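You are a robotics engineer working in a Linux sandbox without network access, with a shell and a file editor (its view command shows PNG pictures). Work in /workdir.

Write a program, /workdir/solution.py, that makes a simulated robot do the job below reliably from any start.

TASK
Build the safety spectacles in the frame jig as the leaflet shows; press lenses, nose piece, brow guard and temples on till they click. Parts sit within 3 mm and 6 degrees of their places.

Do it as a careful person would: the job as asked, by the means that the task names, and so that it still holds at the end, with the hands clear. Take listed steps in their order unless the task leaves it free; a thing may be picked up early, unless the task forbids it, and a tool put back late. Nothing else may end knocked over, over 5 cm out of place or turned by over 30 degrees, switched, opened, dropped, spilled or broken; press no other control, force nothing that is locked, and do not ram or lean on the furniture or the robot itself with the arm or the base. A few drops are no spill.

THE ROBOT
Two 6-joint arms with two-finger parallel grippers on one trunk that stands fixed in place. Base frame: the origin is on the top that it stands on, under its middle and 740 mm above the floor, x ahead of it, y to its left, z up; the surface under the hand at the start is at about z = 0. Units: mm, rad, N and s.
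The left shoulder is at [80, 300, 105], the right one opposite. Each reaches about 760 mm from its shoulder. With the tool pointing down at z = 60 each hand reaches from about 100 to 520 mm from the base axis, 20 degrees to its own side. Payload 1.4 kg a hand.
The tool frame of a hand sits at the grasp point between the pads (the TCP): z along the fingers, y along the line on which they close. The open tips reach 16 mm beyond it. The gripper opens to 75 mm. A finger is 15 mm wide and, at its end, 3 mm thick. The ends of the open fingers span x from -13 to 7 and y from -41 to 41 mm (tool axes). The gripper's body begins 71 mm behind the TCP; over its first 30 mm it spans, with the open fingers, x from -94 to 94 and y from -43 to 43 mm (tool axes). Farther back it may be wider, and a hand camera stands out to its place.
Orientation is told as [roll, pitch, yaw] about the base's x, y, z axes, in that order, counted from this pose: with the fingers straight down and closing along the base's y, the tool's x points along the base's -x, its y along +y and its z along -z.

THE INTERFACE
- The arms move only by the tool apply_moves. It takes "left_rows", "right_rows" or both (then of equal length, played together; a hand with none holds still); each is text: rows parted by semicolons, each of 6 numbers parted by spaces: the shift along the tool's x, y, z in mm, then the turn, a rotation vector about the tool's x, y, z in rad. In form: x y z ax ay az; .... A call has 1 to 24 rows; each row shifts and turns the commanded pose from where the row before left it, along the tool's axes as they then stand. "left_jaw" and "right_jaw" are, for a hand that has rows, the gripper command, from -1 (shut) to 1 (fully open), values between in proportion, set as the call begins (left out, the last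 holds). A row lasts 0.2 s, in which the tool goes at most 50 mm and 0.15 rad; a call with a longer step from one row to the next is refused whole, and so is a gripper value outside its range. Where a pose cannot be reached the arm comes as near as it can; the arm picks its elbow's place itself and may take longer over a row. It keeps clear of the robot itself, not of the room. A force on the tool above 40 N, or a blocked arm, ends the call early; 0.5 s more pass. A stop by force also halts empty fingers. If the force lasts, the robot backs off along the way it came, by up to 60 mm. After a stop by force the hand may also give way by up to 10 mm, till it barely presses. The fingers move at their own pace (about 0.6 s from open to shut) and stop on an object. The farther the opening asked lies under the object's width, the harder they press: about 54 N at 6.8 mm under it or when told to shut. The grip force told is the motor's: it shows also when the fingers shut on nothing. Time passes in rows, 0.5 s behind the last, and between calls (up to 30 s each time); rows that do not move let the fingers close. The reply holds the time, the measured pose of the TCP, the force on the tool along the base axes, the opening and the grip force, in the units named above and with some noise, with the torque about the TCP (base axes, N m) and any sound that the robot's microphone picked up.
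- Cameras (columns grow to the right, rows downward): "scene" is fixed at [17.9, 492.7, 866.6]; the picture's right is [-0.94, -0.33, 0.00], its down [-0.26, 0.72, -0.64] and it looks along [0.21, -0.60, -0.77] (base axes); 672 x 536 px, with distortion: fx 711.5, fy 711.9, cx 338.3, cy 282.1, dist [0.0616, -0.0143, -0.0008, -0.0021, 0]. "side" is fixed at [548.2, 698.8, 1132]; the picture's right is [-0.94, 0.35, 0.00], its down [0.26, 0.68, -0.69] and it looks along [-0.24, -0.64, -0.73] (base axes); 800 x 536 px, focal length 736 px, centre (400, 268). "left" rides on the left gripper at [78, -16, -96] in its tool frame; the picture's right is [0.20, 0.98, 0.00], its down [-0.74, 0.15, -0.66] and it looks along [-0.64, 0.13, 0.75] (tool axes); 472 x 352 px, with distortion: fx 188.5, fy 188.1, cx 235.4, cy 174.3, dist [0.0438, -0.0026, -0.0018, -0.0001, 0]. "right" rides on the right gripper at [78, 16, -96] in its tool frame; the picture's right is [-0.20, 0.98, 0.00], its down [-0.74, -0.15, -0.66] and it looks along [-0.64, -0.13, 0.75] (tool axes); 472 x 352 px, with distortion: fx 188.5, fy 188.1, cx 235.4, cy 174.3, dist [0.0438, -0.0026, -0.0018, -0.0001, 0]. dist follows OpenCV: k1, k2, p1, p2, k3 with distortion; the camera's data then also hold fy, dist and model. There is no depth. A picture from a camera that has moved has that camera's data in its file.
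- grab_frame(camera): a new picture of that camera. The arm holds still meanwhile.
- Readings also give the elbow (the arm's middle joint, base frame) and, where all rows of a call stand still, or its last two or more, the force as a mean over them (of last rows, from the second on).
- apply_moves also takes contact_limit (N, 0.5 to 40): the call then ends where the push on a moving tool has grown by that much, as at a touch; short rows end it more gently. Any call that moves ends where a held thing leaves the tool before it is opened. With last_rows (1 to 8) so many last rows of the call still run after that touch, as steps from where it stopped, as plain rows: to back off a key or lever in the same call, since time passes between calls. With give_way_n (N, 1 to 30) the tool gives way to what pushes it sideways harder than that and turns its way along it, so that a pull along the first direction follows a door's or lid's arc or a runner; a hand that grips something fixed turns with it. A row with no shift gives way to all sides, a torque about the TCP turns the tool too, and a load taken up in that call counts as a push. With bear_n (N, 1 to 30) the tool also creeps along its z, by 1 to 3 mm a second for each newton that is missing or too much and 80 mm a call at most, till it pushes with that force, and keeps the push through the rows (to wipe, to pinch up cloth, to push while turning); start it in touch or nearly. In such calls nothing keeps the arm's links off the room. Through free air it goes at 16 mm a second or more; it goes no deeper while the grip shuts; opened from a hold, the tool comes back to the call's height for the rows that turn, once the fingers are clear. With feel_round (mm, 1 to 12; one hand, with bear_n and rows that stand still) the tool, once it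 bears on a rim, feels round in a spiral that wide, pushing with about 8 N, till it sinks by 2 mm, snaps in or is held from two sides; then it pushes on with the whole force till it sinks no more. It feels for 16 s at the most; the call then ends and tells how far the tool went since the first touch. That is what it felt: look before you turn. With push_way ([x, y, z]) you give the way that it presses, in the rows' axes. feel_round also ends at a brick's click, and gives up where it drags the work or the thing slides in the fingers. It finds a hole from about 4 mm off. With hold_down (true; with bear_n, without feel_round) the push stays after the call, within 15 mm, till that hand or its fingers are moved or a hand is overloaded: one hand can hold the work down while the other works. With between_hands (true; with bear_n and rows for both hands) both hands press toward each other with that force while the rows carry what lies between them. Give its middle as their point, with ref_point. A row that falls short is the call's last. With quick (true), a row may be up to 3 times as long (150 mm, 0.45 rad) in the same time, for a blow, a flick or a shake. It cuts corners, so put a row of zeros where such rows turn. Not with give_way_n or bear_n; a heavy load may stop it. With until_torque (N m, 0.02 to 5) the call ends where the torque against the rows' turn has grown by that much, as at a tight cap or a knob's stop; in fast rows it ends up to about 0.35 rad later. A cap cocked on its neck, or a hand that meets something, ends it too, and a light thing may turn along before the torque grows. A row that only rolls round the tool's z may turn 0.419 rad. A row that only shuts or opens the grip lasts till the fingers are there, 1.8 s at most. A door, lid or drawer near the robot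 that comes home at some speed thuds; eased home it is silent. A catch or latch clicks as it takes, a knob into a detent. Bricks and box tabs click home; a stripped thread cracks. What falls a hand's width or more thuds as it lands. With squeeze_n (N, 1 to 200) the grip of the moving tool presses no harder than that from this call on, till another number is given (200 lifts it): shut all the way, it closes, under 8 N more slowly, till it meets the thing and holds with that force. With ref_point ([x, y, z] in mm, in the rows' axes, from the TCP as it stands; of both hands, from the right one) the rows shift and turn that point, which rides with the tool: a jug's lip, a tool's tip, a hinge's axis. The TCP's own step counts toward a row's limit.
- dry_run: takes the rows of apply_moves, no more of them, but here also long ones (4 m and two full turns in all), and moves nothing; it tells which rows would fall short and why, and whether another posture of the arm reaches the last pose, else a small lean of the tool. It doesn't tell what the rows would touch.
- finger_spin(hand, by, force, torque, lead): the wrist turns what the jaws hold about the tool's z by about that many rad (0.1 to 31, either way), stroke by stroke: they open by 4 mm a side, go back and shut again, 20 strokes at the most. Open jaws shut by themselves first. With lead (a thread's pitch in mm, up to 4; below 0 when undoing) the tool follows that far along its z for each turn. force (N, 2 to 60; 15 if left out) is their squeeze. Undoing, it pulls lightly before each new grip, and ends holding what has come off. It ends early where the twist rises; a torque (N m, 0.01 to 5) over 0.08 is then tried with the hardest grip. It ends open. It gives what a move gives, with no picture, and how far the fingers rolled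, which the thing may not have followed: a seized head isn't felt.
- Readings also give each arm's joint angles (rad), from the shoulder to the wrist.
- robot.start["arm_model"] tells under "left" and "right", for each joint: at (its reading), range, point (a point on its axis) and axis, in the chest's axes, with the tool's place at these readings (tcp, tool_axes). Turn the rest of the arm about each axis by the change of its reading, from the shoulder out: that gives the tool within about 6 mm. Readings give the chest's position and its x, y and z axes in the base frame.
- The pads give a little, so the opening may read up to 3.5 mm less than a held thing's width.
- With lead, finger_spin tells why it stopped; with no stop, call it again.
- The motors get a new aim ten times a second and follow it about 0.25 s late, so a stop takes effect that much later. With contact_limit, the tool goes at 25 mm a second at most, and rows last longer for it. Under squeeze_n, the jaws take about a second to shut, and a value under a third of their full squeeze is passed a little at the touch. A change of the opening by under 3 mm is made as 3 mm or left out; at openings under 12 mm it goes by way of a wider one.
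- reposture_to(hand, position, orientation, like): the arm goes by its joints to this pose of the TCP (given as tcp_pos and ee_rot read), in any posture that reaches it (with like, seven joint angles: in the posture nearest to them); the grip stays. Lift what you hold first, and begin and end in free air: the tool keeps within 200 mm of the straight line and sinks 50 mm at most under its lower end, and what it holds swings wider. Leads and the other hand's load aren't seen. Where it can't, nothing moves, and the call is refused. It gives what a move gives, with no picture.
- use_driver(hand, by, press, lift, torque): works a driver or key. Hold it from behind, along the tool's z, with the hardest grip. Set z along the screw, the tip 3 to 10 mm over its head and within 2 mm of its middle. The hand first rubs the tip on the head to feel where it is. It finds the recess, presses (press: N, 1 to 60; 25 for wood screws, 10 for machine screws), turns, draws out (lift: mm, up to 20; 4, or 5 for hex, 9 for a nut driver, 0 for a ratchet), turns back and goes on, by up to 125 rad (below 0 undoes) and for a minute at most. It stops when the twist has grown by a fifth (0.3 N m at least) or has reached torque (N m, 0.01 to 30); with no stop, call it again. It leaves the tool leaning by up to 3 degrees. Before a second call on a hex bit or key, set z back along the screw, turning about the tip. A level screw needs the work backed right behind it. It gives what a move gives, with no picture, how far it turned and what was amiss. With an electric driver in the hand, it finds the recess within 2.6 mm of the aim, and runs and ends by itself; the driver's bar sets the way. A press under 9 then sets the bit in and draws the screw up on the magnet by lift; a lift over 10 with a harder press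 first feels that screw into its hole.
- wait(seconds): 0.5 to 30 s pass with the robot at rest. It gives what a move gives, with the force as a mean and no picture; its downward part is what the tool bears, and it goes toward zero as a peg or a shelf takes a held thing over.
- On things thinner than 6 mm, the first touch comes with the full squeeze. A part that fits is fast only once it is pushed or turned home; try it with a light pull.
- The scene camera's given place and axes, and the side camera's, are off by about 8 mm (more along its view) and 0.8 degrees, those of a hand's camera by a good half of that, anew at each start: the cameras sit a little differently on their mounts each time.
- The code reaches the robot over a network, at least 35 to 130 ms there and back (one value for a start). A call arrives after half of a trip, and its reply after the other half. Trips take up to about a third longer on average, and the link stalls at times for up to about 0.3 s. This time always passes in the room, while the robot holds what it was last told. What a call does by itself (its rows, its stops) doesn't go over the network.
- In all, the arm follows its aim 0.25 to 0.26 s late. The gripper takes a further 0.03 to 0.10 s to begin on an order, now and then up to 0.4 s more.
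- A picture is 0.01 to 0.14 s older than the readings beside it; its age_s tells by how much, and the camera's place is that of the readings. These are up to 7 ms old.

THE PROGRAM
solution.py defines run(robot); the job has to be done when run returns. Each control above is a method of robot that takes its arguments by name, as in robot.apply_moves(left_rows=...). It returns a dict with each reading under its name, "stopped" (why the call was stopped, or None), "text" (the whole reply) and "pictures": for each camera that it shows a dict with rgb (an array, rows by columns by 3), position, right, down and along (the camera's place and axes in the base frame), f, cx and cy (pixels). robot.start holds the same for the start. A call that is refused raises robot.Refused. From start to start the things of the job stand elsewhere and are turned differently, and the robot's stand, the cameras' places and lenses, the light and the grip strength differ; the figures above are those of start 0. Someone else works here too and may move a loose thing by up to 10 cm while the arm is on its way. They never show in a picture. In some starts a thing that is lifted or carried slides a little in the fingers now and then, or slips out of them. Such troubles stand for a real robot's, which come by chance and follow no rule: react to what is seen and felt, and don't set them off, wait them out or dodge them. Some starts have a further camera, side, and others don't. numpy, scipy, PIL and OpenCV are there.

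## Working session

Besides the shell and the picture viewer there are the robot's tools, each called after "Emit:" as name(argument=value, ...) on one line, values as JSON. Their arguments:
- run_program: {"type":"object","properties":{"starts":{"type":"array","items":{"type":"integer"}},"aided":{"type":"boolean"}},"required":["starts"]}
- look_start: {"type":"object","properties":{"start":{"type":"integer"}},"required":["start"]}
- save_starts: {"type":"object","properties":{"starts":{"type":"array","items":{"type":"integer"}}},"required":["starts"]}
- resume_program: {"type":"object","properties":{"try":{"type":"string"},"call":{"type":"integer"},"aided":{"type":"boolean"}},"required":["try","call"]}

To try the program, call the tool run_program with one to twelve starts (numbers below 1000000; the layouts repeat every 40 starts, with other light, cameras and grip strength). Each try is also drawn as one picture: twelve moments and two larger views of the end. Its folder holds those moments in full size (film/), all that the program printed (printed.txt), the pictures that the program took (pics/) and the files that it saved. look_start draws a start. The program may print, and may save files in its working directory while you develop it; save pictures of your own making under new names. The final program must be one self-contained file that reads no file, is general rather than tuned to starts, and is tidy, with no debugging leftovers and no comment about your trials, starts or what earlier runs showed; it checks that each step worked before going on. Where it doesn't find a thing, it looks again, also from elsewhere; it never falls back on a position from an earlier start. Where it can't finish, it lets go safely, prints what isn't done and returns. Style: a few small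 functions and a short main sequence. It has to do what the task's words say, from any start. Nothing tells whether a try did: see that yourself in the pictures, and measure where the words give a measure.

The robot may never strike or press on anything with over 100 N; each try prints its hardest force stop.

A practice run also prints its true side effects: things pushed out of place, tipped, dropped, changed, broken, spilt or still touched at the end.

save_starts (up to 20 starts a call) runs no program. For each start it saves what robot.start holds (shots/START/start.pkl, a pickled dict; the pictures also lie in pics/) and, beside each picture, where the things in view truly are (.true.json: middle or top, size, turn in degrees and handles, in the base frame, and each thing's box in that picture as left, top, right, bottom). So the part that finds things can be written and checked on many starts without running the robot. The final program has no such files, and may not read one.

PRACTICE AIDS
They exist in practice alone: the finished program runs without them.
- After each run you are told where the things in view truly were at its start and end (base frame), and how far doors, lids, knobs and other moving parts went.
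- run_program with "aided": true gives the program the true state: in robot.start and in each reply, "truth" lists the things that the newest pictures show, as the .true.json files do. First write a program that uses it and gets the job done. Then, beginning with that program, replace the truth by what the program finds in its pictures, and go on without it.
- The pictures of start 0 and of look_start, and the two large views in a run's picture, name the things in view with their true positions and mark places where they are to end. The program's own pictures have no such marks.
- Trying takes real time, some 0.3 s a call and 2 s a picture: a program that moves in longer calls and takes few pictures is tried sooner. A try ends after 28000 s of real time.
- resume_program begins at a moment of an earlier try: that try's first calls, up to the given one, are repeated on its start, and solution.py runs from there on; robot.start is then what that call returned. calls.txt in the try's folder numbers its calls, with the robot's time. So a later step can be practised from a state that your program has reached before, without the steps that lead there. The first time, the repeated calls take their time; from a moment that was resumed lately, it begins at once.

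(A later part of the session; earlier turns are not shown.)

```bash
cd /workdir && cat src/c_vision.py
```

```text
# ---------------------------------------------------------------- vision

FINE = 4  # masks are drawn this many times finer than the picture
BLUR = 0.4  # pixels by which an outline may seem to swell


def camera_pose(picture):
    axes = Rotation.from_matrix(np.c_[picture["right"], picture["down"], picture["along"]])
    return pose(axes.as_matrix(), picture["position"])


def peek(mask, spots):
    columns, rows = np.round(spots).astype(int).T
    return mask[np.clip(rows, 0, mask.shape[0] - 1), np.clip(columns, 0, mask.shape[1] - 1)] > 0


def across(steps):
    return steps[:, ::-1] * [1, -1] / np.maximum(norm(steps, axis=1), 1e-9)[:, None]


class View:
    """A picture and the pose of its camera."""

    def __init__(self, picture, camera):
        self.camera = camera
        self.rgb = picture["rgb"].astype(np.float32)
        bright = self.rgb[self.rgb.min(-1) >= np.percentile(self.rgb.min(-1), 75)]
        self.rgb *= 195 / np.median(bright, 0)
        self.size = np.array(self.rgb.shape[1::-1])
        self.focal = np.array([picture["f"], picture.get("fy", picture["f"])])
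        self.centre = np.array([picture["cx"], picture["cy"]])
        self.lens = np.array(picture.get("dist", np.zeros(5)), float)

    def pixels(self, local):
        k1, k2, p1, p2, k3 = self.lens
        x, y = (local[:, :2] / np.maximum(local[:, 2:], 1)).T
        r = np.minimum(x * x + y * y, 6)
        gain = 1 + r * (k1 + r * (k2 + r * k3))
        return self.centre + self.focal * np.c_[x * gain + 2 * p1 * x * y + p2 * (r + 2 * x * x),
                                                y * gain + 2 * p2 * x * y + p1 * (r + 2 * y * y)]

    def project(self, points):
        return self.pixels(carry(inv(self.camera), points))

    def rays(self, pixels):
        camera = np.array([[self.focal[0], 0, self.centre[0]], [0, self.focal[1], self.centre[1]], [0, 0, 1]])
        flat = cv2.undistortPoints(np.array(pixels, float).reshape(-1, 1, 2), camera, self.lens)[:, 0]
        return np.c_[flat, np.ones(len(flat))] @ self.camera[:3, :3].T

    def ground(self, pixels, level):
        """The points at a level that pixels show."""
        rays = self.rays(pixels)
        return self.camera[:3, 3] + rays * (level - self.camera[2, 3]) / np.minimum(rays[:, 2:], -1e-3)

    def spots(self, local):
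        """Where points in the camera's frame lie in a mask, which has no distortion."""
        return np.clip((local[:, :2] / np.maximum(local[:, 2:], 1) * self.focal + self.centre) * FINE, -3e4, 3e4)

    def mask(self, things):
        """The silhouette of things, each given as solids and a pose."""
        mask = np.zeros(self.size[::-1] * FINE, np.uint8)
        for solids, place in things:
            local = inv(self.camera) @ place
            for solid in solids:
                if carry(local, np.vstack(solid[0]))[:, 2].min() < 5:
                    continue
                pairs = [[np.round(8 * self.spots(carry(local, loop))).astype(np.int32) for loop in pair]
                         for pair in solid]
                for loops in zip(*pairs):
                    cv2.fillPoly(mask, loops, 1, shift=3)
                for a, b in pairs:
                    for wall in np.stack([a, np.roll(a, -1, 0), np.roll(b, -1, 0), b], 1):
                        cv2.fillConvexPoly(mask, wall, 1, shift=3)
        return mask

    def outline(self, shape, place, hidden):
        """The shape's points that lie on its visible outline, their pixels and their outward normals."""
        local = inv(self.camera) @ place
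        points, ahead = carry(local, shape.points), carry(local, shape.points + 0.1 * shape.directions)
        mask, spots, pixels = self.mask([(shape.solids, place)]), self.spots(points), self.pixels(points)
        steps = self.spots(ahead) - spots
        outward = np.where(peek(mask, spots + 1.7 * across(steps)), -1, 1)[:, None]
        normals = across(steps) * outward
        keep = (points[:, 2] > 10) & (pixels > 4).all(1) & (pixels < self.size - 5).all(1)
        keep &= norm(steps, axis=1) * points[:, 2] > 0.03 * FINE * self.focal[0]
        for reach in (-FINE, -1.7, 1.7, 2 * FINE):
            keep &= peek(mask, spots + reach * normals) == (reach < 0)
        for reach in (-2, 0, 2.5):
            keep &= ~peek(hidden, spots + reach * FINE * normals)
        return shape.points[keep], pixels[keep], (across(self.pixels(ahead) - pixels) * outward)[keep]

    def straightened(self):
        """The picture as masks are laid out."""
        flat = (np.mgrid[:self.size[0], :self.size[1]].T.reshape(-1, 2) - self.centre) / self.focal
        return self.colours(self.pixels(np.c_[flat, np.ones(len(flat))]).reshape(*self.size[::-1], 2))

    def colours(self, pixels):
        pixels = pixels.astype(np.float32)
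        return cv2.remap(self.rgb, pixels[..., 0], pixels[..., 1], cv2.INTER_LINEAR, borderMode=cv2.BORDER_REPLICATE)

    def edges(self, tone, pixels, normals, reach):
        """Along each normal, the pixel where the thing's colour ends, and how clear that edge is."""
        if not len(pixels):
            return pixels, np.zeros(0)
        offsets = np.arange(-2 * reach - 5, 2 * reach + 6) / 2
        lines = pixels[:, None] + offsets[:, None] * normals[:, None]
        colours = sum(self.colours(lines + side * across(normals)[:, None]) for side in (-0.7, 0, 0.7)) / 3
        likeness, slope = tone(*tints(colours)), norm(colours[:, 2:] - colours[:, :-2], axis=2)
        slope = (slope[:, :-2] + 2 * slope[:, 1:-1] + slope[:, 2:]) / 4
        before, here, after, offsets = slope[:, 2:-4], slope[:, 3:-3], slope[:, 4:-2], offsets[5:-5]
        clear = np.clip(likeness[:, 2:-8] - likeness[:, 8:-2], 0, 1) * np.minimum(here / 15, 1)
        clear *= (here >= before) & (here >= after)
        best = np.arange(len(pixels)), np.argmax(clear * np.sqrt(here) * np.exp(-0.7 * (offsets / reach) ** 2), 1)
        bend = np.minimum(before[best] - 2 * here[best] + after[best], -1e-6)
        offset = offsets[best[1]] + np.clip((before[best] - after[best]) / bend, -1, 1) / 4
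        return pixels + offset[:, None] * normals, clear[best]


# hidden masks what covers the shape in the view; where gives the shape's pose for the values of a fit
Sight = namedtuple("Sight", "shape view hidden where")


def sights_of(shape, view, hidden, where):
    return [Sight(each, view, hidden, where) for each in shape.shown(where(np.zeros(12)), view)]


class Fit:
    """The values, zero within their doubts, that lay the outlines of shapes on the edges in views.

    felt gives a further miss for the values. place is the first shape's pose; for each sight, counts holds how many
    points of the outline were found, and qualities their share.
    """

    def __init__(self, sights, doubts, reaches=(6, 4, 2, 2), start=(), felt=lambda values: 0):
        self.sights, self.felt = sights, felt
        self.doubts = np.r_[doubts, [BLUR] * len(sights)]
        self.values = np.r_[start, np.zeros(len(self.doubts) - len(start))]
        for reach in reaches:
            self.matches = []
            for shape, view, hidden, where in sights:
                points, pixels, normals = view.outline(shape, where(self.values), hidden)
                self.matches.append((points, normals, *view.edges(shape.paint.tone, pixels, normals, reach)))
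            for scale in (reach / 2, reach / 3, reach / 4):
                self.improve(scale)
        found = [(np.abs(misses) < 0.8) & (match[-1] > 0.08) for misses, match in zip(self.misses(), self.matches)]
        self.counts = np.array([each.sum() for each in found])
        self.qualities = self.counts / [max(len(each), 12) for each in found]
        self.share = self.counts.sum() / max(sum(map(len, found)), 12)
        self.place, self.quality, self.score = sights[0].where(self.values), self.qualities[0], self.counts @ self.qualities

    def misses(self, step=0):
        values = self.values + step
        return [((sight.view.project(carry(sight.where(values), points)) - edges) * normals).sum(1) + swell
                for sight, (points, normals, edges, _), swell in zip(self.sights, self.matches, values[-len(self.sights):])]

    def improve(self, scale):
        steps = np.vstack([0 * self.doubts, np.diag(self.doubts) / 1000])
        misses, *moved = (np.concatenate([*self.misses(step), [self.felt(self.values + step)]]) for step in steps)
        slopes, clear = (moved - misses) * 1000, np.concatenate([match[-1] for match in self.matches])
        weights = np.minimum(3 * clear, 1) * (clear > 0.08) / (1 + (misses[:-1] / scale) ** 2) ** 2 / max(scale, 1) ** 2
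        weighted = slopes * np.r_[weights, 1]
        pull = weighted @ misses + self.values / self.doubts
        self.values = self.values - self.doubts * np.linalg.solve(weighted @ slopes.T + np.eye(len(pull)), pull)


def around(mm):
    return np.vstack([np.zeros(3), mm * np.eye(3), -mm * np.eye(3)])


def best_fit(sights, doubts, starts, **options):
    """The best of the fits that begin at several values."""
    rough = max((Fit(sights, doubts, (10, 6, 3), start, **options) for start in starts), key=lambda fit: fit.score)
    return Fit(sights, doubts, (3, 2, 2), rough.values, **options)


def fit_near(shape, view, hidden, guess, doubts, mm):
    """The best fit of a shape from starts so many mm around a guess."""
    return best_fit(sights_of(shape, view, hidden, partial(twist, guess)), doubts, around(mm))


# A patch of paint: pixels on its rim, their span, the ray through its middle, and each pixel's distance from the paint.
Patch = namedtuple("Patch", "view hidden rim span ray distance")


def patches(view, hidden, shape, allowed):
    """The patches over allowed ground that have a shape's paint and about its size."""
    covered = cv2.dilate(hidden[::FINE, ::FINE], np.ones((3, 3)))
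    painted = shape.paint.patch(*tints(cv2.GaussianBlur(view.straightened(), (0, 0), 0.7))) & (covered == 0)
    painted = cv2.morphologyEx(painted.astype(np.uint8), cv2.MORPH_OPEN, np.ones((2, 2)))
    painted = cv2.morphologyEx(painted, cv2.MORPH_CLOSE, np.ones((4, 4)))
    rims = [rim for rim in cv2.findContours(painted, cv2.RETR_EXTERNAL, cv2.CHAIN_APPROX_NONE)[0] if len(rim) > 16]
    distance = cv2.distanceTransform(cv2.drawContours(1 - covered, rims, -1, 0, -1), cv2.DIST_L2, 3)
    for rim in (rim[:, 0] for rim in rims):
        ray = view.camera[:3, :3] @ np.r_[((rim.min(0) + rim.max(0)) / 2 - view.centre) / view.focal, 1]
        depth, span = (view.camera[2, 3] - 15) / max(-ray[2], 0.01), norm(np.ptp(rim, axis=0))
        free = rim[~peek(cv2.dilate(covered, np.ones((3, 3))), rim)]
        if (ray[2] < -0.2 and len(free) > 10 and 0.3 < span * depth / view.focal[0] / shape.size < 2.6
                and allowed(view.camera[:3, 3] + ray * depth)):
            yield Patch(view, hidden, free[::len(free) // 50 + 1], span, ray / norm(ray), distance)


def cloud_spots(view, points, places):
    clouds = carry(inv(view.camera) @ places, points)
    return view.spots(clouds.reshape(-1, 3)).reshape(len(places), -1, 2) / FINE


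def centred(points, places, patches):
    """The places, shifted so that the points lie amid the patches. With a single patch they keep their level."""
    places, eye, ray = places.copy(), patches[0].view.camera[:3, 3], patches[0].ray
    middles = carry(places, points).mean(1)
    places[:, :3, 3] += eye + ray * (middles[:, 2:] - eye[2]) / ray[2] - middles
    sideways = [np.eye(3) - np.outer(patch.ray, patch.ray) for patch in patches]
    for _ in range(3):
        pull = 0
        for (view, _, _, _, ray, _), side in zip(patches, sideways):
            spots, local = cloud_spots(view, points, places), carry(inv(view.camera) @ places, points).mean(1)
            off = view.spots(ray[None] @ view.camera[:3, :3] * 100) / FINE - (spots.min(1) + spots.max(1)) / 2
            pull += off * local[:, 2:] / view.focal @ view.camera[:3, :2].T @ side
        places[:, :3, 3] += pull @ inv(sum(sideways) + np.diag([0, 0, 0.02]))
    return places


def misfits(points, places, patches):
    """How badly the points match the patches at each place, as a share of their span."""
    costs = 0
    for view, _, rim, span, _, distance in patches:
        spots = cloud_spots(view, points, places)
        columns, rows = np.clip(spots, 0, view.size - 1).round().astype(int).T
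        costs += (distance[rows, columns].mean(0) + [cKDTree(each).query(rim)[0].mean() for each in spots]) / span
    return costs / len(patches)


def lay(shape, rest, patches, dice=None):
    """The misfits and places, best first, of a shape turned in a rest to match patches. With dice it may lean."""
    points = shape.shown(rest, patches[0].view)[0].points
    points = points[::len(points) // 200 + 1]
    places = centred(points, np.array([turn(z=yaw) @ rest for yaw in range(0, 360, 12)]), patches)
    costs = misfits(points, places, patches)
    for spread in (1, 0.8, 0.6, 0.4, 0.25, 0.15) if dice else ():
        best = places[np.argsort(costs)[:8]] @ shift(*shape.middle)
        steps = dice.normal(0, spread * doubt(shape.size / 12, [22, 22, 10]), (30, 6)) * np.linspace(0, 1, 30)[:, None]
        places = np.array([twist(place, step) for place in best for step in steps]) @ shift(*-shape.middle)
        sunk = np.maximum(-2 - carry(places, points)[..., 2].min(1), 0)
        costs = misfits(points, places, patches) + sunk / shape.size / 2
    return [(costs[k], places[k]) for k in np.argsort(costs)]


def spot(view, hidden, shape, rests, allowed):
    """Fits of a shape, lying in one of its rests, to the patches of its paint."""
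    fits = []
    for patch in patches(view, hidden, shape, allowed):
        matches = sorted((match for rest in rests for match in lay(shape, rest, [patch])), key=lambda match: match[0])
        for misfit, place in (match for match in matches[:4] if match[0] < 0.25):
            fit = Fit(sights_of(shape, view, hidden, partial(twist, place)), doubt([9, 9, 4], [2, 2, 12]), (5, 3, 2, 2))
            fit.misfit, fit.patch = misfit, patch
            fits.append(fit)
    return sorted(fits, key=lambda fit: fit.misfit - fit.quality / 4)
```

```bash
cd /workdir && cat src/d_arm.py
```

```text
# ---------------------------------------------------------------- arms

JOINTS = [0, 1, 3, 4, 5, 6]
SHOULDER, WRIST = np.eye(6)[1], np.array([0, 0, 0, 1, 1, 1])
GAIN = np.array([80, 80, 80, 10, 10, 10]) * 1e3  # N mm for each rad that a joint is off its aim
DRAG = np.array([5, 6, 14, 13, 12, 12]) * 1e-3  # rad by which friction keeps an unloaded joint behind its aim
WRIST_BALLS = np.array([(80, 0, -104, 30), (77, 0, -131, 38), (0, 0, -112, 46), (0, 0, -145, 38),
                        (0, 42, -85, 22), (0, -42, -85, 22)], float)
LINK_RADIUS = 38
TIPS = shift(1.4, 0, 16)
FLEX = 0.6  # mm by which the arm gives, unseen by its joints, in a light touch


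def lowest_tip(tool):
    """Where the shut fingertips meet a level face."""
    return TIPS @ shift(x=-5.5 * np.clip(tool[2, 0] / 0.1, -1, 1))


def hand_balls(opening):
    """Centres and radii of balls that cover the wrist, the fingers and the palm."""
    loops = [a + (b - a) * t for solid in finger_solids(opening) for a, b in solid for t in (0, 1 / 3, 2 / 3, 0.99)]
    fingers = [np.linspace(loop[k], loop[k + 1], int(np.ptp(loop[:, 0]) ** 0.5) + 1) for loop in loops for k in (0, 2)]
    palm = product(np.linspace(-92, 40, 12), np.linspace(-1, 1, 7), [-71])
    points = np.vstack(fingers + [(x, y * (26 + opening / 2 if x < 10 else 43), z) for x, y, z in palm])
    return np.vstack([WRIST_BALLS[:, :3], points]), np.r_[WRIST_BALLS[:, 3], 0.06 * (16 - points[:, 2])]


class Arm:
    """One arm. Its joint angles are the true ones as far as they are known: the readings plus bias."""

    def __init__(self, robot, side):
        self.robot, self.side, self.reply = robot, side, robot.start
        model, chest = robot.start["arm_model"][side], np.array(robot.start["chest position"])
        self.zero, self.limits, self.pivots, axes = (np.array(model[key], float)[JOINTS]
                                                     for key in ("at", "range", "point", "axis"))
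        self.pivots, self.axes = self.pivots + chest, axes / norm(axes, axis=1)[:, None]
        self.home = pose(Rotation.from_matrix(np.array(model["tool_axes"]).T).as_matrix(), model["tcp"] + chest)
        self.bias, self.base = np.zeros(6), np.eye(4)
        self.lags = {way: np.zeros(6) for way in (-1, 0, 1)}  # how far joints rest off their aim, by the way they came
        self.eye = inv(self.reading()) @ camera_pose(robot.start["pictures"][side])  # the camera's pose on the tool
        self.aim = self.reading()
        self.seen = []  # joint readings, and the frame's pose before the camera at them
        self.load = self.grip = self.held = None  # the part in the fingers, the grip meant, and its pose in the tool
        self.clicks = 0  # how often the present part was heard to snap in, less how often it popped out

    def move_base(self, move):
        """Takes on an error of the base's pose."""
        self.pivots, self.axes = carry(move, self.pivots), self.axes @ move[:3, :3].T
        self.home, self.aim, self.base = move @ self.home, move @ self.aim, move @ self.base

    def chain(self, angles):
        """Tool poses, joint pivots and joint axes for rows of joint angles."""
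        angles = np.atleast_2d(angles)
        links, pivots, axes = np.tile(np.eye(4), (len(angles), 1, 1)), [], []
        for change, pivot, axis in zip((angles - self.zero).T, self.pivots, self.axes):
            pivots.append(links[:, :3, :3] @ pivot + links[:, :3, 3])
            axes.append(links[:, :3, :3] @ axis)
            step = np.tile(np.eye(4), (len(angles), 1, 1))
            step[:, :3, :3] = Rotation.from_rotvec(change[:, None] * axis).as_matrix()
            step[:, :3, 3] = pivot - step[:, :3, :3] @ pivot
            links = links @ step
        return links @ self.home, np.stack(pivots, 1), np.stack(axes, 1)

    def tool(self, angles=None):
        return self.chain(self.angles() if angles is None else angles)[0][0]

    def rates(self, angles, point):
        """How a point that rides with the tool shifts and turns with each joint."""
        _, pivots, axes = self.chain(angles)
        return np.c_[np.cross(axes[0], point - pivots[0]), axes[0]].T

    def solve(self, tools, seed=None):
        """Joint angles for tool poses, and how far they stay from their limits (negative: out of reach)."""
        tools = np.reshape(tools, (-1, 4, 4))
        angles = np.tile([0, 0.45, 1.4, 1.2, 1.57, 0] if seed is None else seed, (len(tools), 1))
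        if seed is None:
            bearing = np.arctan2(*(tools[:, :2, 3] - 150 * tools[:, :2, 2] - self.pivots[0, :2]).T[::-1])
            angles[:, 0] = bearing * self.axes[0, 2]
            angles[:, 5] = (bearing - np.arctan2(-tools[:, 0, 1], tools[:, 1, 1])) * self.axes[0, 2]
        for _ in range(30):
            now, pivots, axes = self.chain(angles)
            miss = gap(tools, now) * [1, 1, 1, 200, 200, 200]
            if np.abs(miss).max() < 1e-3:
                break
            rates = np.concatenate([np.cross(axes, now[:, None, :3, 3] - pivots), 200 * axes], 2)
            step = np.linalg.solve(rates @ rates.transpose(0, 2, 1) + np.eye(6), rates @ miss[..., None])[..., 0]
            angles += step / np.maximum(1, np.abs(step).max(1) / 0.4)[:, None]
        angles[:, 5] = (angles[:, 5] + np.pi) % (2 * np.pi) - np.pi
        room = np.minimum(angles - self.bias - self.limits[:, 0], self.limits[:, 1] - angles + self.bias).min(1)
        room = np.minimum(room, np.minimum(2.7 - angles[:, 2], 1.3 - np.abs(angles[:, 4] - np.pi / 2)))
        return angles, np.where(norm(miss, axis=1) < 0.5, room, -1)

    def reach(self, tool):
        (angles,), (spare,) = self.solve(tool)
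        if spare < 0:
            raise NoWay(f"out of the {self.side} arm's reach")
        return angles

    def reading(self):
        axes = Rotation.from_euler("xyz", self.reply[self.side + "_ee_rot"]).as_matrix()
        return self.base @ pose(axes, self.reply[self.side + "_tcp_pos"]) @ DOWN

    def angles(self):
        return self.solve(self.reading(), np.array(self.reply[self.side + "_joint angles"])[JOINTS])[0][0] + self.bias

    def opening(self):
        return self.reply[self.side + "_gripper_width"]

    def body(self, angles, opening, loaded=True):
        """Centres and radii of balls that cover the links, the hand and its load."""
        tools, pivots, _ = self.chain(angles)
        points, radii = hand_balls(opening)
        load = carry(self.held, self.load.shape.points[::12]) if self.load and loaded else np.zeros((0, 3))
        links = np.stack([pivots[:, k] + (pivots[:, k + 1] - pivots[:, k]) * t for k, count in enumerate((1, 6, 6, 2))
                          for t in np.arange(count) / count], 1)
        return (np.hstack([links, carry(tools, np.vstack([points, load]))]),
                np.r_[np.full(15, LINK_RADIUS), radii, np.zeros(len(load))])

    def drag(self, angles):
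        """How far friction keeps each joint behind its aim. The shoulder's grows as the arm reaches out."""
        return DRAG + SHOULDER * 3.5e-5 * norm((self.chain(angles)[1][0, 4] - self.pivots[0])[:2])

    def play(self, angles, opening=None, **options):
        """Sends the aim through rows of joint angles."""
        if opening is not None:
            options[self.side + "_jaw"] = float(np.clip(opening / 37.5 - 1, -1, 1))
        rows = []
        for aim in self.chain(np.array(angles) - self.bias + self.lags[0])[0]:
            step = gap(inv(self.aim) @ aim, np.eye(4))
            count = int(max(norm(step[:3]) / 48, norm(step[3:]) / 0.145)) + 1
            back = Rotation.from_rotvec(np.outer(np.arange(count), -step[3:] / count))
            rows += [" ".join(f"{value:.5f}" for value in np.r_[moved, step[3:]] / count)
                     for moved in back.apply(step[:3])]
            self.aim = aim
        for first in range(0, len(rows), 24):
            problem = self.send(**{self.side + "_rows": "; ".join(rows[first:first + 24])}, **options)
            if problem:
                self.resync()
                raise Trouble(f"{self.side} arm: {problem}")

    def send(self, **arguments):
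        """Makes one call and tells what went wrong in it, if anything."""
        try:
            self.reply = self.robot.apply_moves(**arguments)
        except self.robot.Refused as refusal:
            return str(refusal)
        stopped = self.listen(self.reply)["stopped"] or ""
        if self.load and ("left the tool" in stopped or self.opening() < 0.3 * self.grip.width):
            part, self.load = self.load, None
            part.place, part.lost_at = None, (self.tool() @ TIPS)[:3, 3] * [1, 1, 0]
            return f"the {part.name} has slipped out"
        return stopped or ("out of reach" if "out of reach" in self.reply["text"] else None)

    def listen(self, reply):
        heard = str(reply.get("heard"))
        self.clicks += heard.count("snap") - heard.count("pop")
        if reply.get("heard"): print("   heard", self.robot.n, heard)  #D
        return reply

    def resync(self):
        """Sets the robot's aim to the present pose, so that it is known."""
        self.aim = self.reading()
        position, orientation, like = (self.reply[f"{self.side}_{key}"] for key in ("tcp_pos", "ee_rot", "joint angles"))
        with suppress(self.robot.Refused):
            self.reply = self.robot.reposture_to(hand=self.side, position=position, orientation=orientation, like=like)

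    def between(self, start, goal, pace):
        """Joint angles on the way from start to goal, so many mm apart."""
        probe = self.chain(np.linspace(start, goal, 9))[0]
        steps = gap(probe[1:], probe[:-1])
        length = 8 * max(norm(steps[:, :3], axis=1).max(), 250 * norm(steps[:, 3:], axis=1).max())
        return list(np.linspace(start, goal, int(length / pace) + 2)[1:])

    def ways_out(self, angles):
        """These joint angles, and others at which the tool is drawn back or lifted."""
        tool = self.tool(angles)
        steps = product((30, 60, 100), (UP, -tool[:3, 2], 0.6 * (UP - tool[:3, 2]), 0.7 * (tool[:3, 0] - tool[:3, 2])))
        ends, spare = self.solve([shift(*length * way) @ tool for length, way in steps], angles)
        return np.vstack([angles, angles, ends[spare > 0.03]])

    def glide(self, tool, pace=8):
        """Moves the tool on a straight line, aiming past the joints' friction."""
        start = self.angles()
        here = self.tool(start)
        step = gap(tool, here)
        count = int(max(norm(step[:3]), 200 * norm(step[3:])) / pace) + 1
        way, spare = self.solve([twist(here, step * t) for t in np.linspace(0, 1, count + 1)[1:]], start)
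        if spare.min() < -0.25:
            raise NoWay(f"out of the {self.side} arm's reach")
        way = np.clip(way, *(self.limits.T + self.bias + [[0.03], [-0.03]]))
        way += self.drag(way[-1]) * np.clip((way[-1] - start) / 0.004, -1, 1)
        self.play([*way, way[-1]])

    def rise(self, height, pace=8):
        self.glide(shift(z=height) @ self.tool(), pace)

    def jaws(self, opening, squeeze=200):
        """Opens or shuts the fingers and waits till they rest."""
        self.play([self.angles()] * 4, opening, squeeze_n=squeeze)
        for _ in range(5):
            before = self.opening()
            if abs(before - opening) < 1:
                break
            self.play([self.angles()] * 2)
            if abs(self.opening() - before) < 0.3:
                break

    def landing(self, angles, rider, level):
        """The joint angles after the shoulder alone has taken a pose that rides with the tool to a level."""
        for _ in range(3):
            point = (self.tool(angles) @ rider)[:3, 3]
            angles = angles + SHOULDER * (level - point[2]) / self.rates(angles, point)[2, 1]
        return angles

    def nudge(self, goal, joints=1, clear=UP):
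        """Sets some joints finely. They stick, so each takes a run-up, from the clear side, and its lag is learnt."""
        drag = self.drag(goal)
        ways = joints * np.where(clear @ self.rates(goal, (self.tool(goal) @ TIPS)[:3, 3])[:3] > 50, -1, 1)
        back = goal - ways * (1.7 * drag + 0.007)
        ahead = goal + ways * drag + sum(self.lags[way] * (ways == way) for way in (-1, 1))
        self.play([back, back, ahead, ahead])
        miss = np.clip(goal - self.angles(), -0.006, 0.006)
        for way, lags in self.lags.items():
            self.lags[way] = np.clip(lags + 0.2 * miss * ((ways == way) | (way == 0)), -0.008, 0.008)

    def hover(self, tool, rider, height):
        """The joint angles from which the shoulder alone, sinking the rider by that height, takes the tool to a pose."""
        return self.landing(self.reach(tool), rider, (tool @ rider)[2, 3] + height)

    def line_up(self, rider, goal, within, clear=UP):
        """Sets the wrist so that a landing takes the rider to within so many mm of the goal."""
        rest = self.angles()
        for attempt in range(6):
            landing = self.landing(self.angles(), rider, goal[2, 3])
            place = self.tool(landing) @ rider
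            rates = self.rates(landing, place[:3, 3])
            rates = (rates - np.outer(rates[:, 1], rates[2] / rates[2, 1]))[[0, 1, 5], 3:]
            change = np.r_[0, 0, 0, np.linalg.solve(rates, gap(goal, place)[[0, 1, 5]])]
            joints = WRIST * (np.abs(change) > within * (1 + attempt / 4) / np.array([1, 1, 1, 240, 190, 35]))
            if not attempt: miss = gap(goal, place)[[0, 1, 5]] * [1, 1, 57.3]  #D
            if not joints.any():
                break
            self.nudge(np.where(WRIST, self.angles() + joints * np.clip(change, -0.04, 0.04), rest), joints, clear)
        print("     line", self.robot.n, attempt, miss, gap(goal, place)[[0, 1, 5]] * [1, 1, 57.3], (self.lags[0] * 1e3).round(), (self.lags[1] * 1e3).round())  #D

    def level(self, rider):
        return (self.tool() @ rider)[2, 3]

    def land(self, rider, level):
        """Takes the rider to a level by the shoulder alone, while friction holds the other joints."""
        start = self.angles()
        goal = self.landing(start, rider, level)
        drag = SHOULDER * self.drag(goal) * np.sign(goal - start)
        self.play([angles + drag for angles in self.between(start, goal, 2) + [goal]])

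    def settle(self, rider, level):
        """Lands the rider at a level, and again from above if it has come to rest far from it."""
        for attempt in range(3):
            if attempt:
                self.land(rider, level + 8)
            self.land(rider, level)
            print("     settle", self.robot.n, round(self.level(rider) - level, 2))  #D
            if abs(self.level(rider) - level) < 2:
                break

    def feel(self, rider, high, low):
        """Lands the rider at ever lower levels. Tells whether something has held it up."""
        start = self.angles()
        step = -0.008 * self.rates(start, (self.tool() @ rider)[:3, 3])[2, 1]
        self.land(rider, high)
        for level in np.arange(high - step, low - 2 * step, -step):
            before = self.level(rider)
            self.play([self.landing(start, rider, level) + SHOULDER * self.drag(start)] * 2)
            print("      feel", self.robot.n, round(before, 2), round(level, 1), round(self.level(rider), 2), self.reply[self.side + "_wrist_force"])  #D
            if self.level(rider) > max(level + 1.4 * step, before - 0.4 * step):
                return True
            if self.level(rider) < low:
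                break
        return False

    def push(self, start, rider, force):
        """Bears straight down with about that force on a rider that is held up at these joint angles."""
        strain = SHOULDER * self.drag(start) - force * self.rates(start, (self.tool(start) @ rider)[:3, 3])[2] / GAIN
        self.play([start + strain * share for share in (0.8, 0.9, 1, 1)])

    def look(self):
        picture = self.listen(self.robot.grab_frame(camera=self.side))["pictures"][self.side]
        return View(picture, self.tool() @ self.eye)
```

```bash
cd /workdir && cat src/e_bench.py
```

```text
# ---------------------------------------------------------------- parts

# The tool's pose in the part's frame, the part's width there, and by how much the fingers come at it askew.
Grip = namedtuple("Grip", "tool width cost skew", defaults=[np.eye(4)])
ACROSS_X, ACROSS_Y, ACROSS_Z = turn(z=90) @ DOWN, DOWN, turn(x=90) @ DOWN
UPRIGHT, UPSIDE_DOWN = [np.eye(4)], [turn(y=180)]
ROUGH = 20  # the cost of a grip that only serves to move a part
ON_EDGE, ON_SIDE = [turn(x=90), turn(x=-90)], [turn(y=90), turn(y=-90)]


def block(*sides):
    return prism(oblong(*sides[:4]), *sides[4:])


def boxes(solids, place):
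    """Each solid's bounding box, as the way into its frame and its half sizes."""
    corners = [np.vstack(solid[0]) for solid in solids]
    return [(inv(place @ shift(*(each.min(0) + each.max(0)) / 2)), np.ptp(each, axis=0) / 2) for each in corners]


def clearance(blocks, centres, radii=0):
    """How far each row of balls stays from the boxes."""
    room = np.full(centres.shape[:-2], np.inf)
    for inward, half in blocks:
        outside = np.abs(carry(inward, centres)) - half
        distance = norm(np.maximum(outside, 0), axis=-1) + np.minimum(outside.max(-1), 0)
        room = np.minimum(room, (distance - radii).min(-1))
    return room


class Part:
    """A part and its seat in the frame.

    Its feet meet the peg or rim at entry mm over the seat, and it is on once they have sunk from there by sink.
    A low part is then pressed on its crown. spots tell where it may be pinched, turns how it may lie, and stand is
    the board that it waits on.
    """

    def __init__(self, name, shape, seat, entry, sink, spots, turns, feet=((0, 0, 0),), crown=None, stand=(),
                 squeeze=200, clicks=True):
        self.name, self.shape, self.seat, self.entry, self.sink = name, shape, shift(*seat), entry, sink
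        self.feet, self.crown, self.stand, self.squeeze, self.clicks = feet, crown, stand, squeeze, clicks
        self.rests = [shift(z=-carry(each, shape.points)[:, 2].min()) @ each for each in turns]
        self.place, self.lost_at, self.fitted, self.handled = None, None, False, False
        self.grips = []
        for (point, facing, width, cost), angle, roll in product(spots, range(0, 360, 10), (0, 180)):
            tool = shift(*point) @ facing @ turn(y=angle) @ turn(z=roll) @ inv(TIPS)
            x, y, z = carry(inv(tool), shape.points).T
            between = (z < 17) & (x < 8) & (x > 0.86 * (z - 16) - 5.5)
            if (np.abs(y[between]) < width / 2 + 0.8).all() and (z > -52).all():
                self.grips.append(Grip(tool, width, cost))

    def middle(self):
        return carry(self.place, self.shape.middle)

    def stands(self):
        """Whether it is still on its board."""
        return bool(self.stand) and not self.handled

    def ways_to_lie(self):
        on_stand = [shift(z=-self.stand[0][0][0][0, 2])] if self.stand else []
        return on_stand if self.stands() else on_stand + self.rests

    def settled(self, place):
        """The nearest pose in which it lies in one of its ways, at its own level if that is plainly another."""
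        rests = [flat(place @ inv(rest)) @ rest for rest in self.ways_to_lie()]
        rest = min(rests, key=lambda rest: sum(apart(rest, place)))
        off = carry(place, self.shape.middle) - carry(rest, self.shape.middle)
        return shift(*off * [1, 1, abs(off[2]) > 5 and not self.stands()]) @ rest


def lens(name, shape, side):
    spots = [((x * side, 0, z), ACROSS_Y, 35.8, x / 20 + z / 4) for x in (5, 8) for z in (2.3, 3)]
    spots += [((x, 0, 3), ACROSS_Z, 6, ROUGH) for x in (-14, 14)]
    feet = [(x * side, -17.8, 0) for x in (-9, 14)]
    stand = [block(-46, 46, -42, 150, -20, -12), block(-11, 11, -11, 11, -12, -1)]
    return Part(name, shape, (35 * side, -2.85, 24.2), 2.4, 0, spots, UPRIGHT + UPSIDE_DOWN, feet, 5.6, stand)


def nose_piece():
    spots = [((0, y, z), ACROSS_X, 12, abs(z - 5) / 3 + y / 2) for y in (0, 2, 4) for z in (5, 7)]
    spots += [((x, y, 6), ACROSS_Z, 12, ROUGH) for x, y in ((0, -2), (0, 2), (8, -15), (-8, -15))]
    for yaw, y in product(range(15, 180, 15), (-6, -1, 4)):
        points = carry(turn(z=-yaw), NOSE.points)
        span = points[np.abs(points[:, 1] - y) < 6, 0]
        middle = carry(turn(z=yaw), ((span.min() + span.max()) / 2, y, 5))
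        spots.append((middle, turn(z=yaw) @ ACROSS_X, np.ptp(span), ROUGH + np.ptp(span) / 10))
    turns = UPRIGHT + [turn(y=90) @ turn(z=-12), turn(y=-90) @ turn(z=12), turn(x=-90)]
    return Part("nose piece", NOSE, (0, 6.8, 26.85), 6.15, 2, spots, turns, crown=12, squeeze=16)


def brow_guard():
    spots = [((x, 0, 6), ACROSS_Y, 8, abs(abs(x) - 22) / 10) for x in (-42, -27, -22, 22, 27, 42)]
    spots += [((x, y, 6.4), ACROSS_Z, 12.8, 1) for x in (-8, 0, 8) for y in (-1.5, 1.5)]
    turns = UPRIGHT + UPSIDE_DOWN + ON_EDGE
    return Part("brow guard", GUARD, (0, 21, 26.85), 5.15, 1.5, spots, turns, [(-30, 0, 0), (30, 0, 0)], 12.3)


PEG = [block(-46, 46, -40, 40, -8, 0), block(-1.3, 1.3, -3, 3, 0, 12)]


def shield(name, shape, side):
    spots = [((5 * side, y, z), ACROSS_X, 1.6, cost)
             for y, z, cost in ((-2, 26, 0), (-8, 18, 1), (-20, 10, 2), (-27, 7, ROUGH), (0, 36, ROUGH))]
    spots += [((5 * side, -13.6, 5), ACROSS_Y, 41.1, 6), ((4.5 * side, 2, 21), ACROSS_Z, 42, ROUGH),
              ((side, 0, 2.8), ACROSS_Z, 5.6, ROUGH), ((side, 0, 2.8), ACROSS_Y, 11.7, ROUGH)]
    on_collar = turn(y=-90 * side) @ twist(np.eye(4), np.array([0, 0, 0, 0, -0.183, -0.204]) * side)
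    return Part(name, shape, (69 * side, 15, 37.5), 20.5, 5, spots, UPRIGHT + [turn(y=90 * side), on_collar],
                stand=PEG, clicks=False)


def temple(name, side):
    spots = [((0, 0, z), facing, width, cost + abs(z - 45) / 20) for z in (30, 45, 60)
             for facing, width, cost in ((ACROSS_X, 4.2, 0), (ACROSS_Y, 12.3 - z / 12.4, 3))]
    spots += [((0, 0, z), ACROSS_Y, width, ROUGH) for z, width in ((7, 11.4), (85, 7.2))]
    spots += [((0, 0, z), ACROSS_X, width, ROUGH) for z, width in ((7, 6.2), (85, 5.6))]
    return Part(name, TEMPLE, (69 * side, 15, 44.5), 13.5, 5, spots, ON_SIDE, stand=PEG)


def all_parts():
    """The parts in the leaflet's order."""
    return [lens("right lens", RIGHT_LENS, 1), lens("left lens", LEFT_LENS, -1), nose_piece(), brow_guard(),
            shield("right shield", RIGHT_SHIELD, 1), shield("left shield", LEFT_SHIELD, -1),
            temple("right temple", 1), temple("left temple", -1)]


# ---------------------------------------------------------------- the bench

# Fixed things around the frame, in its axes.
HINGE = [block(64.5, 73.7, 6.2, 25, 26, 37.5), block(67.7, 70.3, 12.1, 17.9, 37, 58), block(28, 32, 19, 23, 26, 32)]
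JIG = [block(-88, 88, -39, 39, 0, 8), block(-78, 78, -29, 29, 8, 26.8), block(-1.6, 1.6, 4, 9.6, 26, 33)]
JIG_STOPS = [block(31, 45, -34, -25.3, 8, 26.8), block(-45, -31, -34, -25.3, 8, 26.8)]
ROOM = [block(-2000, 2000, -2000, 2000, -100, 0), block(-2000, 2000, 390, 500, 0, 900),
        block(330, 500, -2000, 2000, 0, 900),
        block(-900, -330, -150, 400, 0, 45), block(-900, -330, 185, 400, 0, 280)]
LEAFLET = boxes([block(-260, 260, -2, 330, -200, 0)], shift(y=186) @ turn(x=54))
UNSEEN = [block(105, 600, -200, 200, 0, 135), block(-600, -105, -200, 200, 0, 135)]
UNKNOWN = [block(0, 900, -900, 900, -100, 135), block(520, 900, -900, 900, 0, 280), block(0, 900, -600, -415, 0, 900)]
BASES = [block(22, 98, 198, 402, 0, 12), block(22, 98, 262, 338, 0, 70)]
BASES += mirrored(BASES, 1)
MAST = [block(-30, 70, -50, 50, 0, 110), block(-10, 50, -30, 30, 0, 900)]


def between_bodies(body, other):
    """How far each pose of one arm's balls stays from the other arm's."""
    (centres, radii), ((fixed,), sizes) = body, other
    big = sizes > 10
    balls = norm(centres[:, :, None] - fixed[big], axis=3) - sizes[big]
    points = cKDTree(fixed[~big]).query(centres, distance_upper_bound=120)[0] - 3
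    return (np.minimum(balls.min(2), points) - radii).min(1)


class Bench:
    """The two arms and what is known of the things around them."""

    def __init__(self, robot):
        self.robot, self.right, self.left = robot, Arm(robot, "right"), Arm(robot, "left")
        self.parts = all_parts()
        self.frame = None
        self.unseen = UNSEEN  # where tall things may stand that are not yet found
        self.stands = {}
        self.dice = np.random.default_rng(0)

    def other(self, arm):
        return self.left if arm is self.right else self.right

    def twins(self, part):
        return [twin for twin in self.parts if twin is not part and twin.shape.paint is part.shape.paint]

    def note(self, part, place):
        part.place = place
        if part.stands() and place is not None:
            self.stands[part] = boxes(part.stand, place)

    def blocks(self, without=None):
        if self.frame is None:
            return boxes(MAST + UNKNOWN, np.eye(4))
        blocks = boxes(JIG + ROOM + HINGE + mirrored(HINGE) + self.unseen, self.frame) + boxes(MAST + BASES[::2], np.eye(4))
        blocks += [(inward @ inv(self.frame), half) for inward, half in LEAFLET] + sum(self.stands.values(), [])
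        for part in self.parts:
            if part.place is not None and part is not without:
                blocks += boxes(part.shape.solids, part.place)
        return blocks

    def room(self, arm, angles, opening, without=None, other=None):
        """How far the arm stays from the things, from itself and from the other arm, for rows of joint angles."""
        centres, radii = arm.body(angles, opening, arm.load is not without)
        own = (norm(centres[:, 15:, None] - centres[:, None, :6], axis=3).min(2) - radii[15:]).min(1) - LINK_RADIUS
        other = other or self.other(arm).body(self.other(arm).angles(), self.other(arm).opening())
        return np.min([clearance(self.blocks(without), centres[:, 3:], radii[3:]), own - 6,
                       between_bodies((centres, radii), other)], 0)

    def route(self, arm, goal, opening):
        """Joint angles at the corners of a clear way to the goal."""
        start, dice = arm.angles(), self.dice
        ends, tips = self.room(arm, [start, goal], opening) - 1, arm.chain([start, goal])[0][:, None, :3, 3]
        exits = [arm.ways_out(end) for end in (start, goal)]
        for trial in range(500):
            size = min(trial / 80, 1)
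            first, last = (dice.choice(each) for each in exits)
            lift = dice.uniform([-0.2, -1, -0.7, -0.7, 0, 0], [0.2, 0, 0.7, 0.7, 0, 0]) * size
            lead = dice.uniform(0, 1, 6) ** 2 * size * (last - first)
            bends = np.clip([first + lift + lead * (trial % 2), last + lift - lead * (trial % 3 == 0)],
                            *(arm.limits.T + arm.bias + [[0.04], [-0.04]]))
            corners = [start, first, *bends[:2 * (trial > 8)], last, goal] if trial else [start, goal]
            way = np.vstack([arm.between(a, b, 12) for a, b in zip(corners, corners[1:])])
            need = np.minimum((ends[:, None] + 0.15 * norm(arm.chain(way)[0][:, :3, 3] - tips, axis=2)).min(0), 16)
            if all((self.room(arm, way[k::4], opening) >= need[k::4]).all() for k in (2, 0, 1, 3) if k < len(way)):
                return corners
        raise NoWay(f"no clear way for the {arm.side} arm")

    def travel(self, arm, goal):
        corners, rows = self.route(arm, goal, arm.opening()), []
        for start, end in zip(corners, corners[1:]):
            past = end + arm.drag(end) * np.clip((end - start) / 0.02, -1, 1)
            rows += arm.between(start, past, 32) + [past] if (end != start).any() or not rows else []
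        arm.play(rows)

    def open(self, arm, opening):
        """Opens the empty fingers, higher up if they would meet something here."""
        for _ in range(3):
            if min(self.room(arm, [arm.angles()], each)[0] for each in np.linspace(arm.opening(), opening, 9)) > 6:
                break
            arm.rise(15)
        arm.jaws(opening)

    def parking(self, arm):
        """Joint angles at which an arm is out of the other's way and out of the cameras' view."""
        options = np.array([(swing, 0.1, 1.2, 0.8, np.pi / 2, 0) for swing in (-0.5, -0.25, 0, 0.1)])
        centres, radii = arm.body(options, 75, loaded=False)
        return options[np.argmax(np.minimum(clearance(self.blocks(), centres[:, 7:], radii[7:]), 30))]

    def park(self, arm):
        if np.abs(self.parking(arm) - arm.angles()).max() > 0.1:
            self.travel(arm, self.parking(arm))
```

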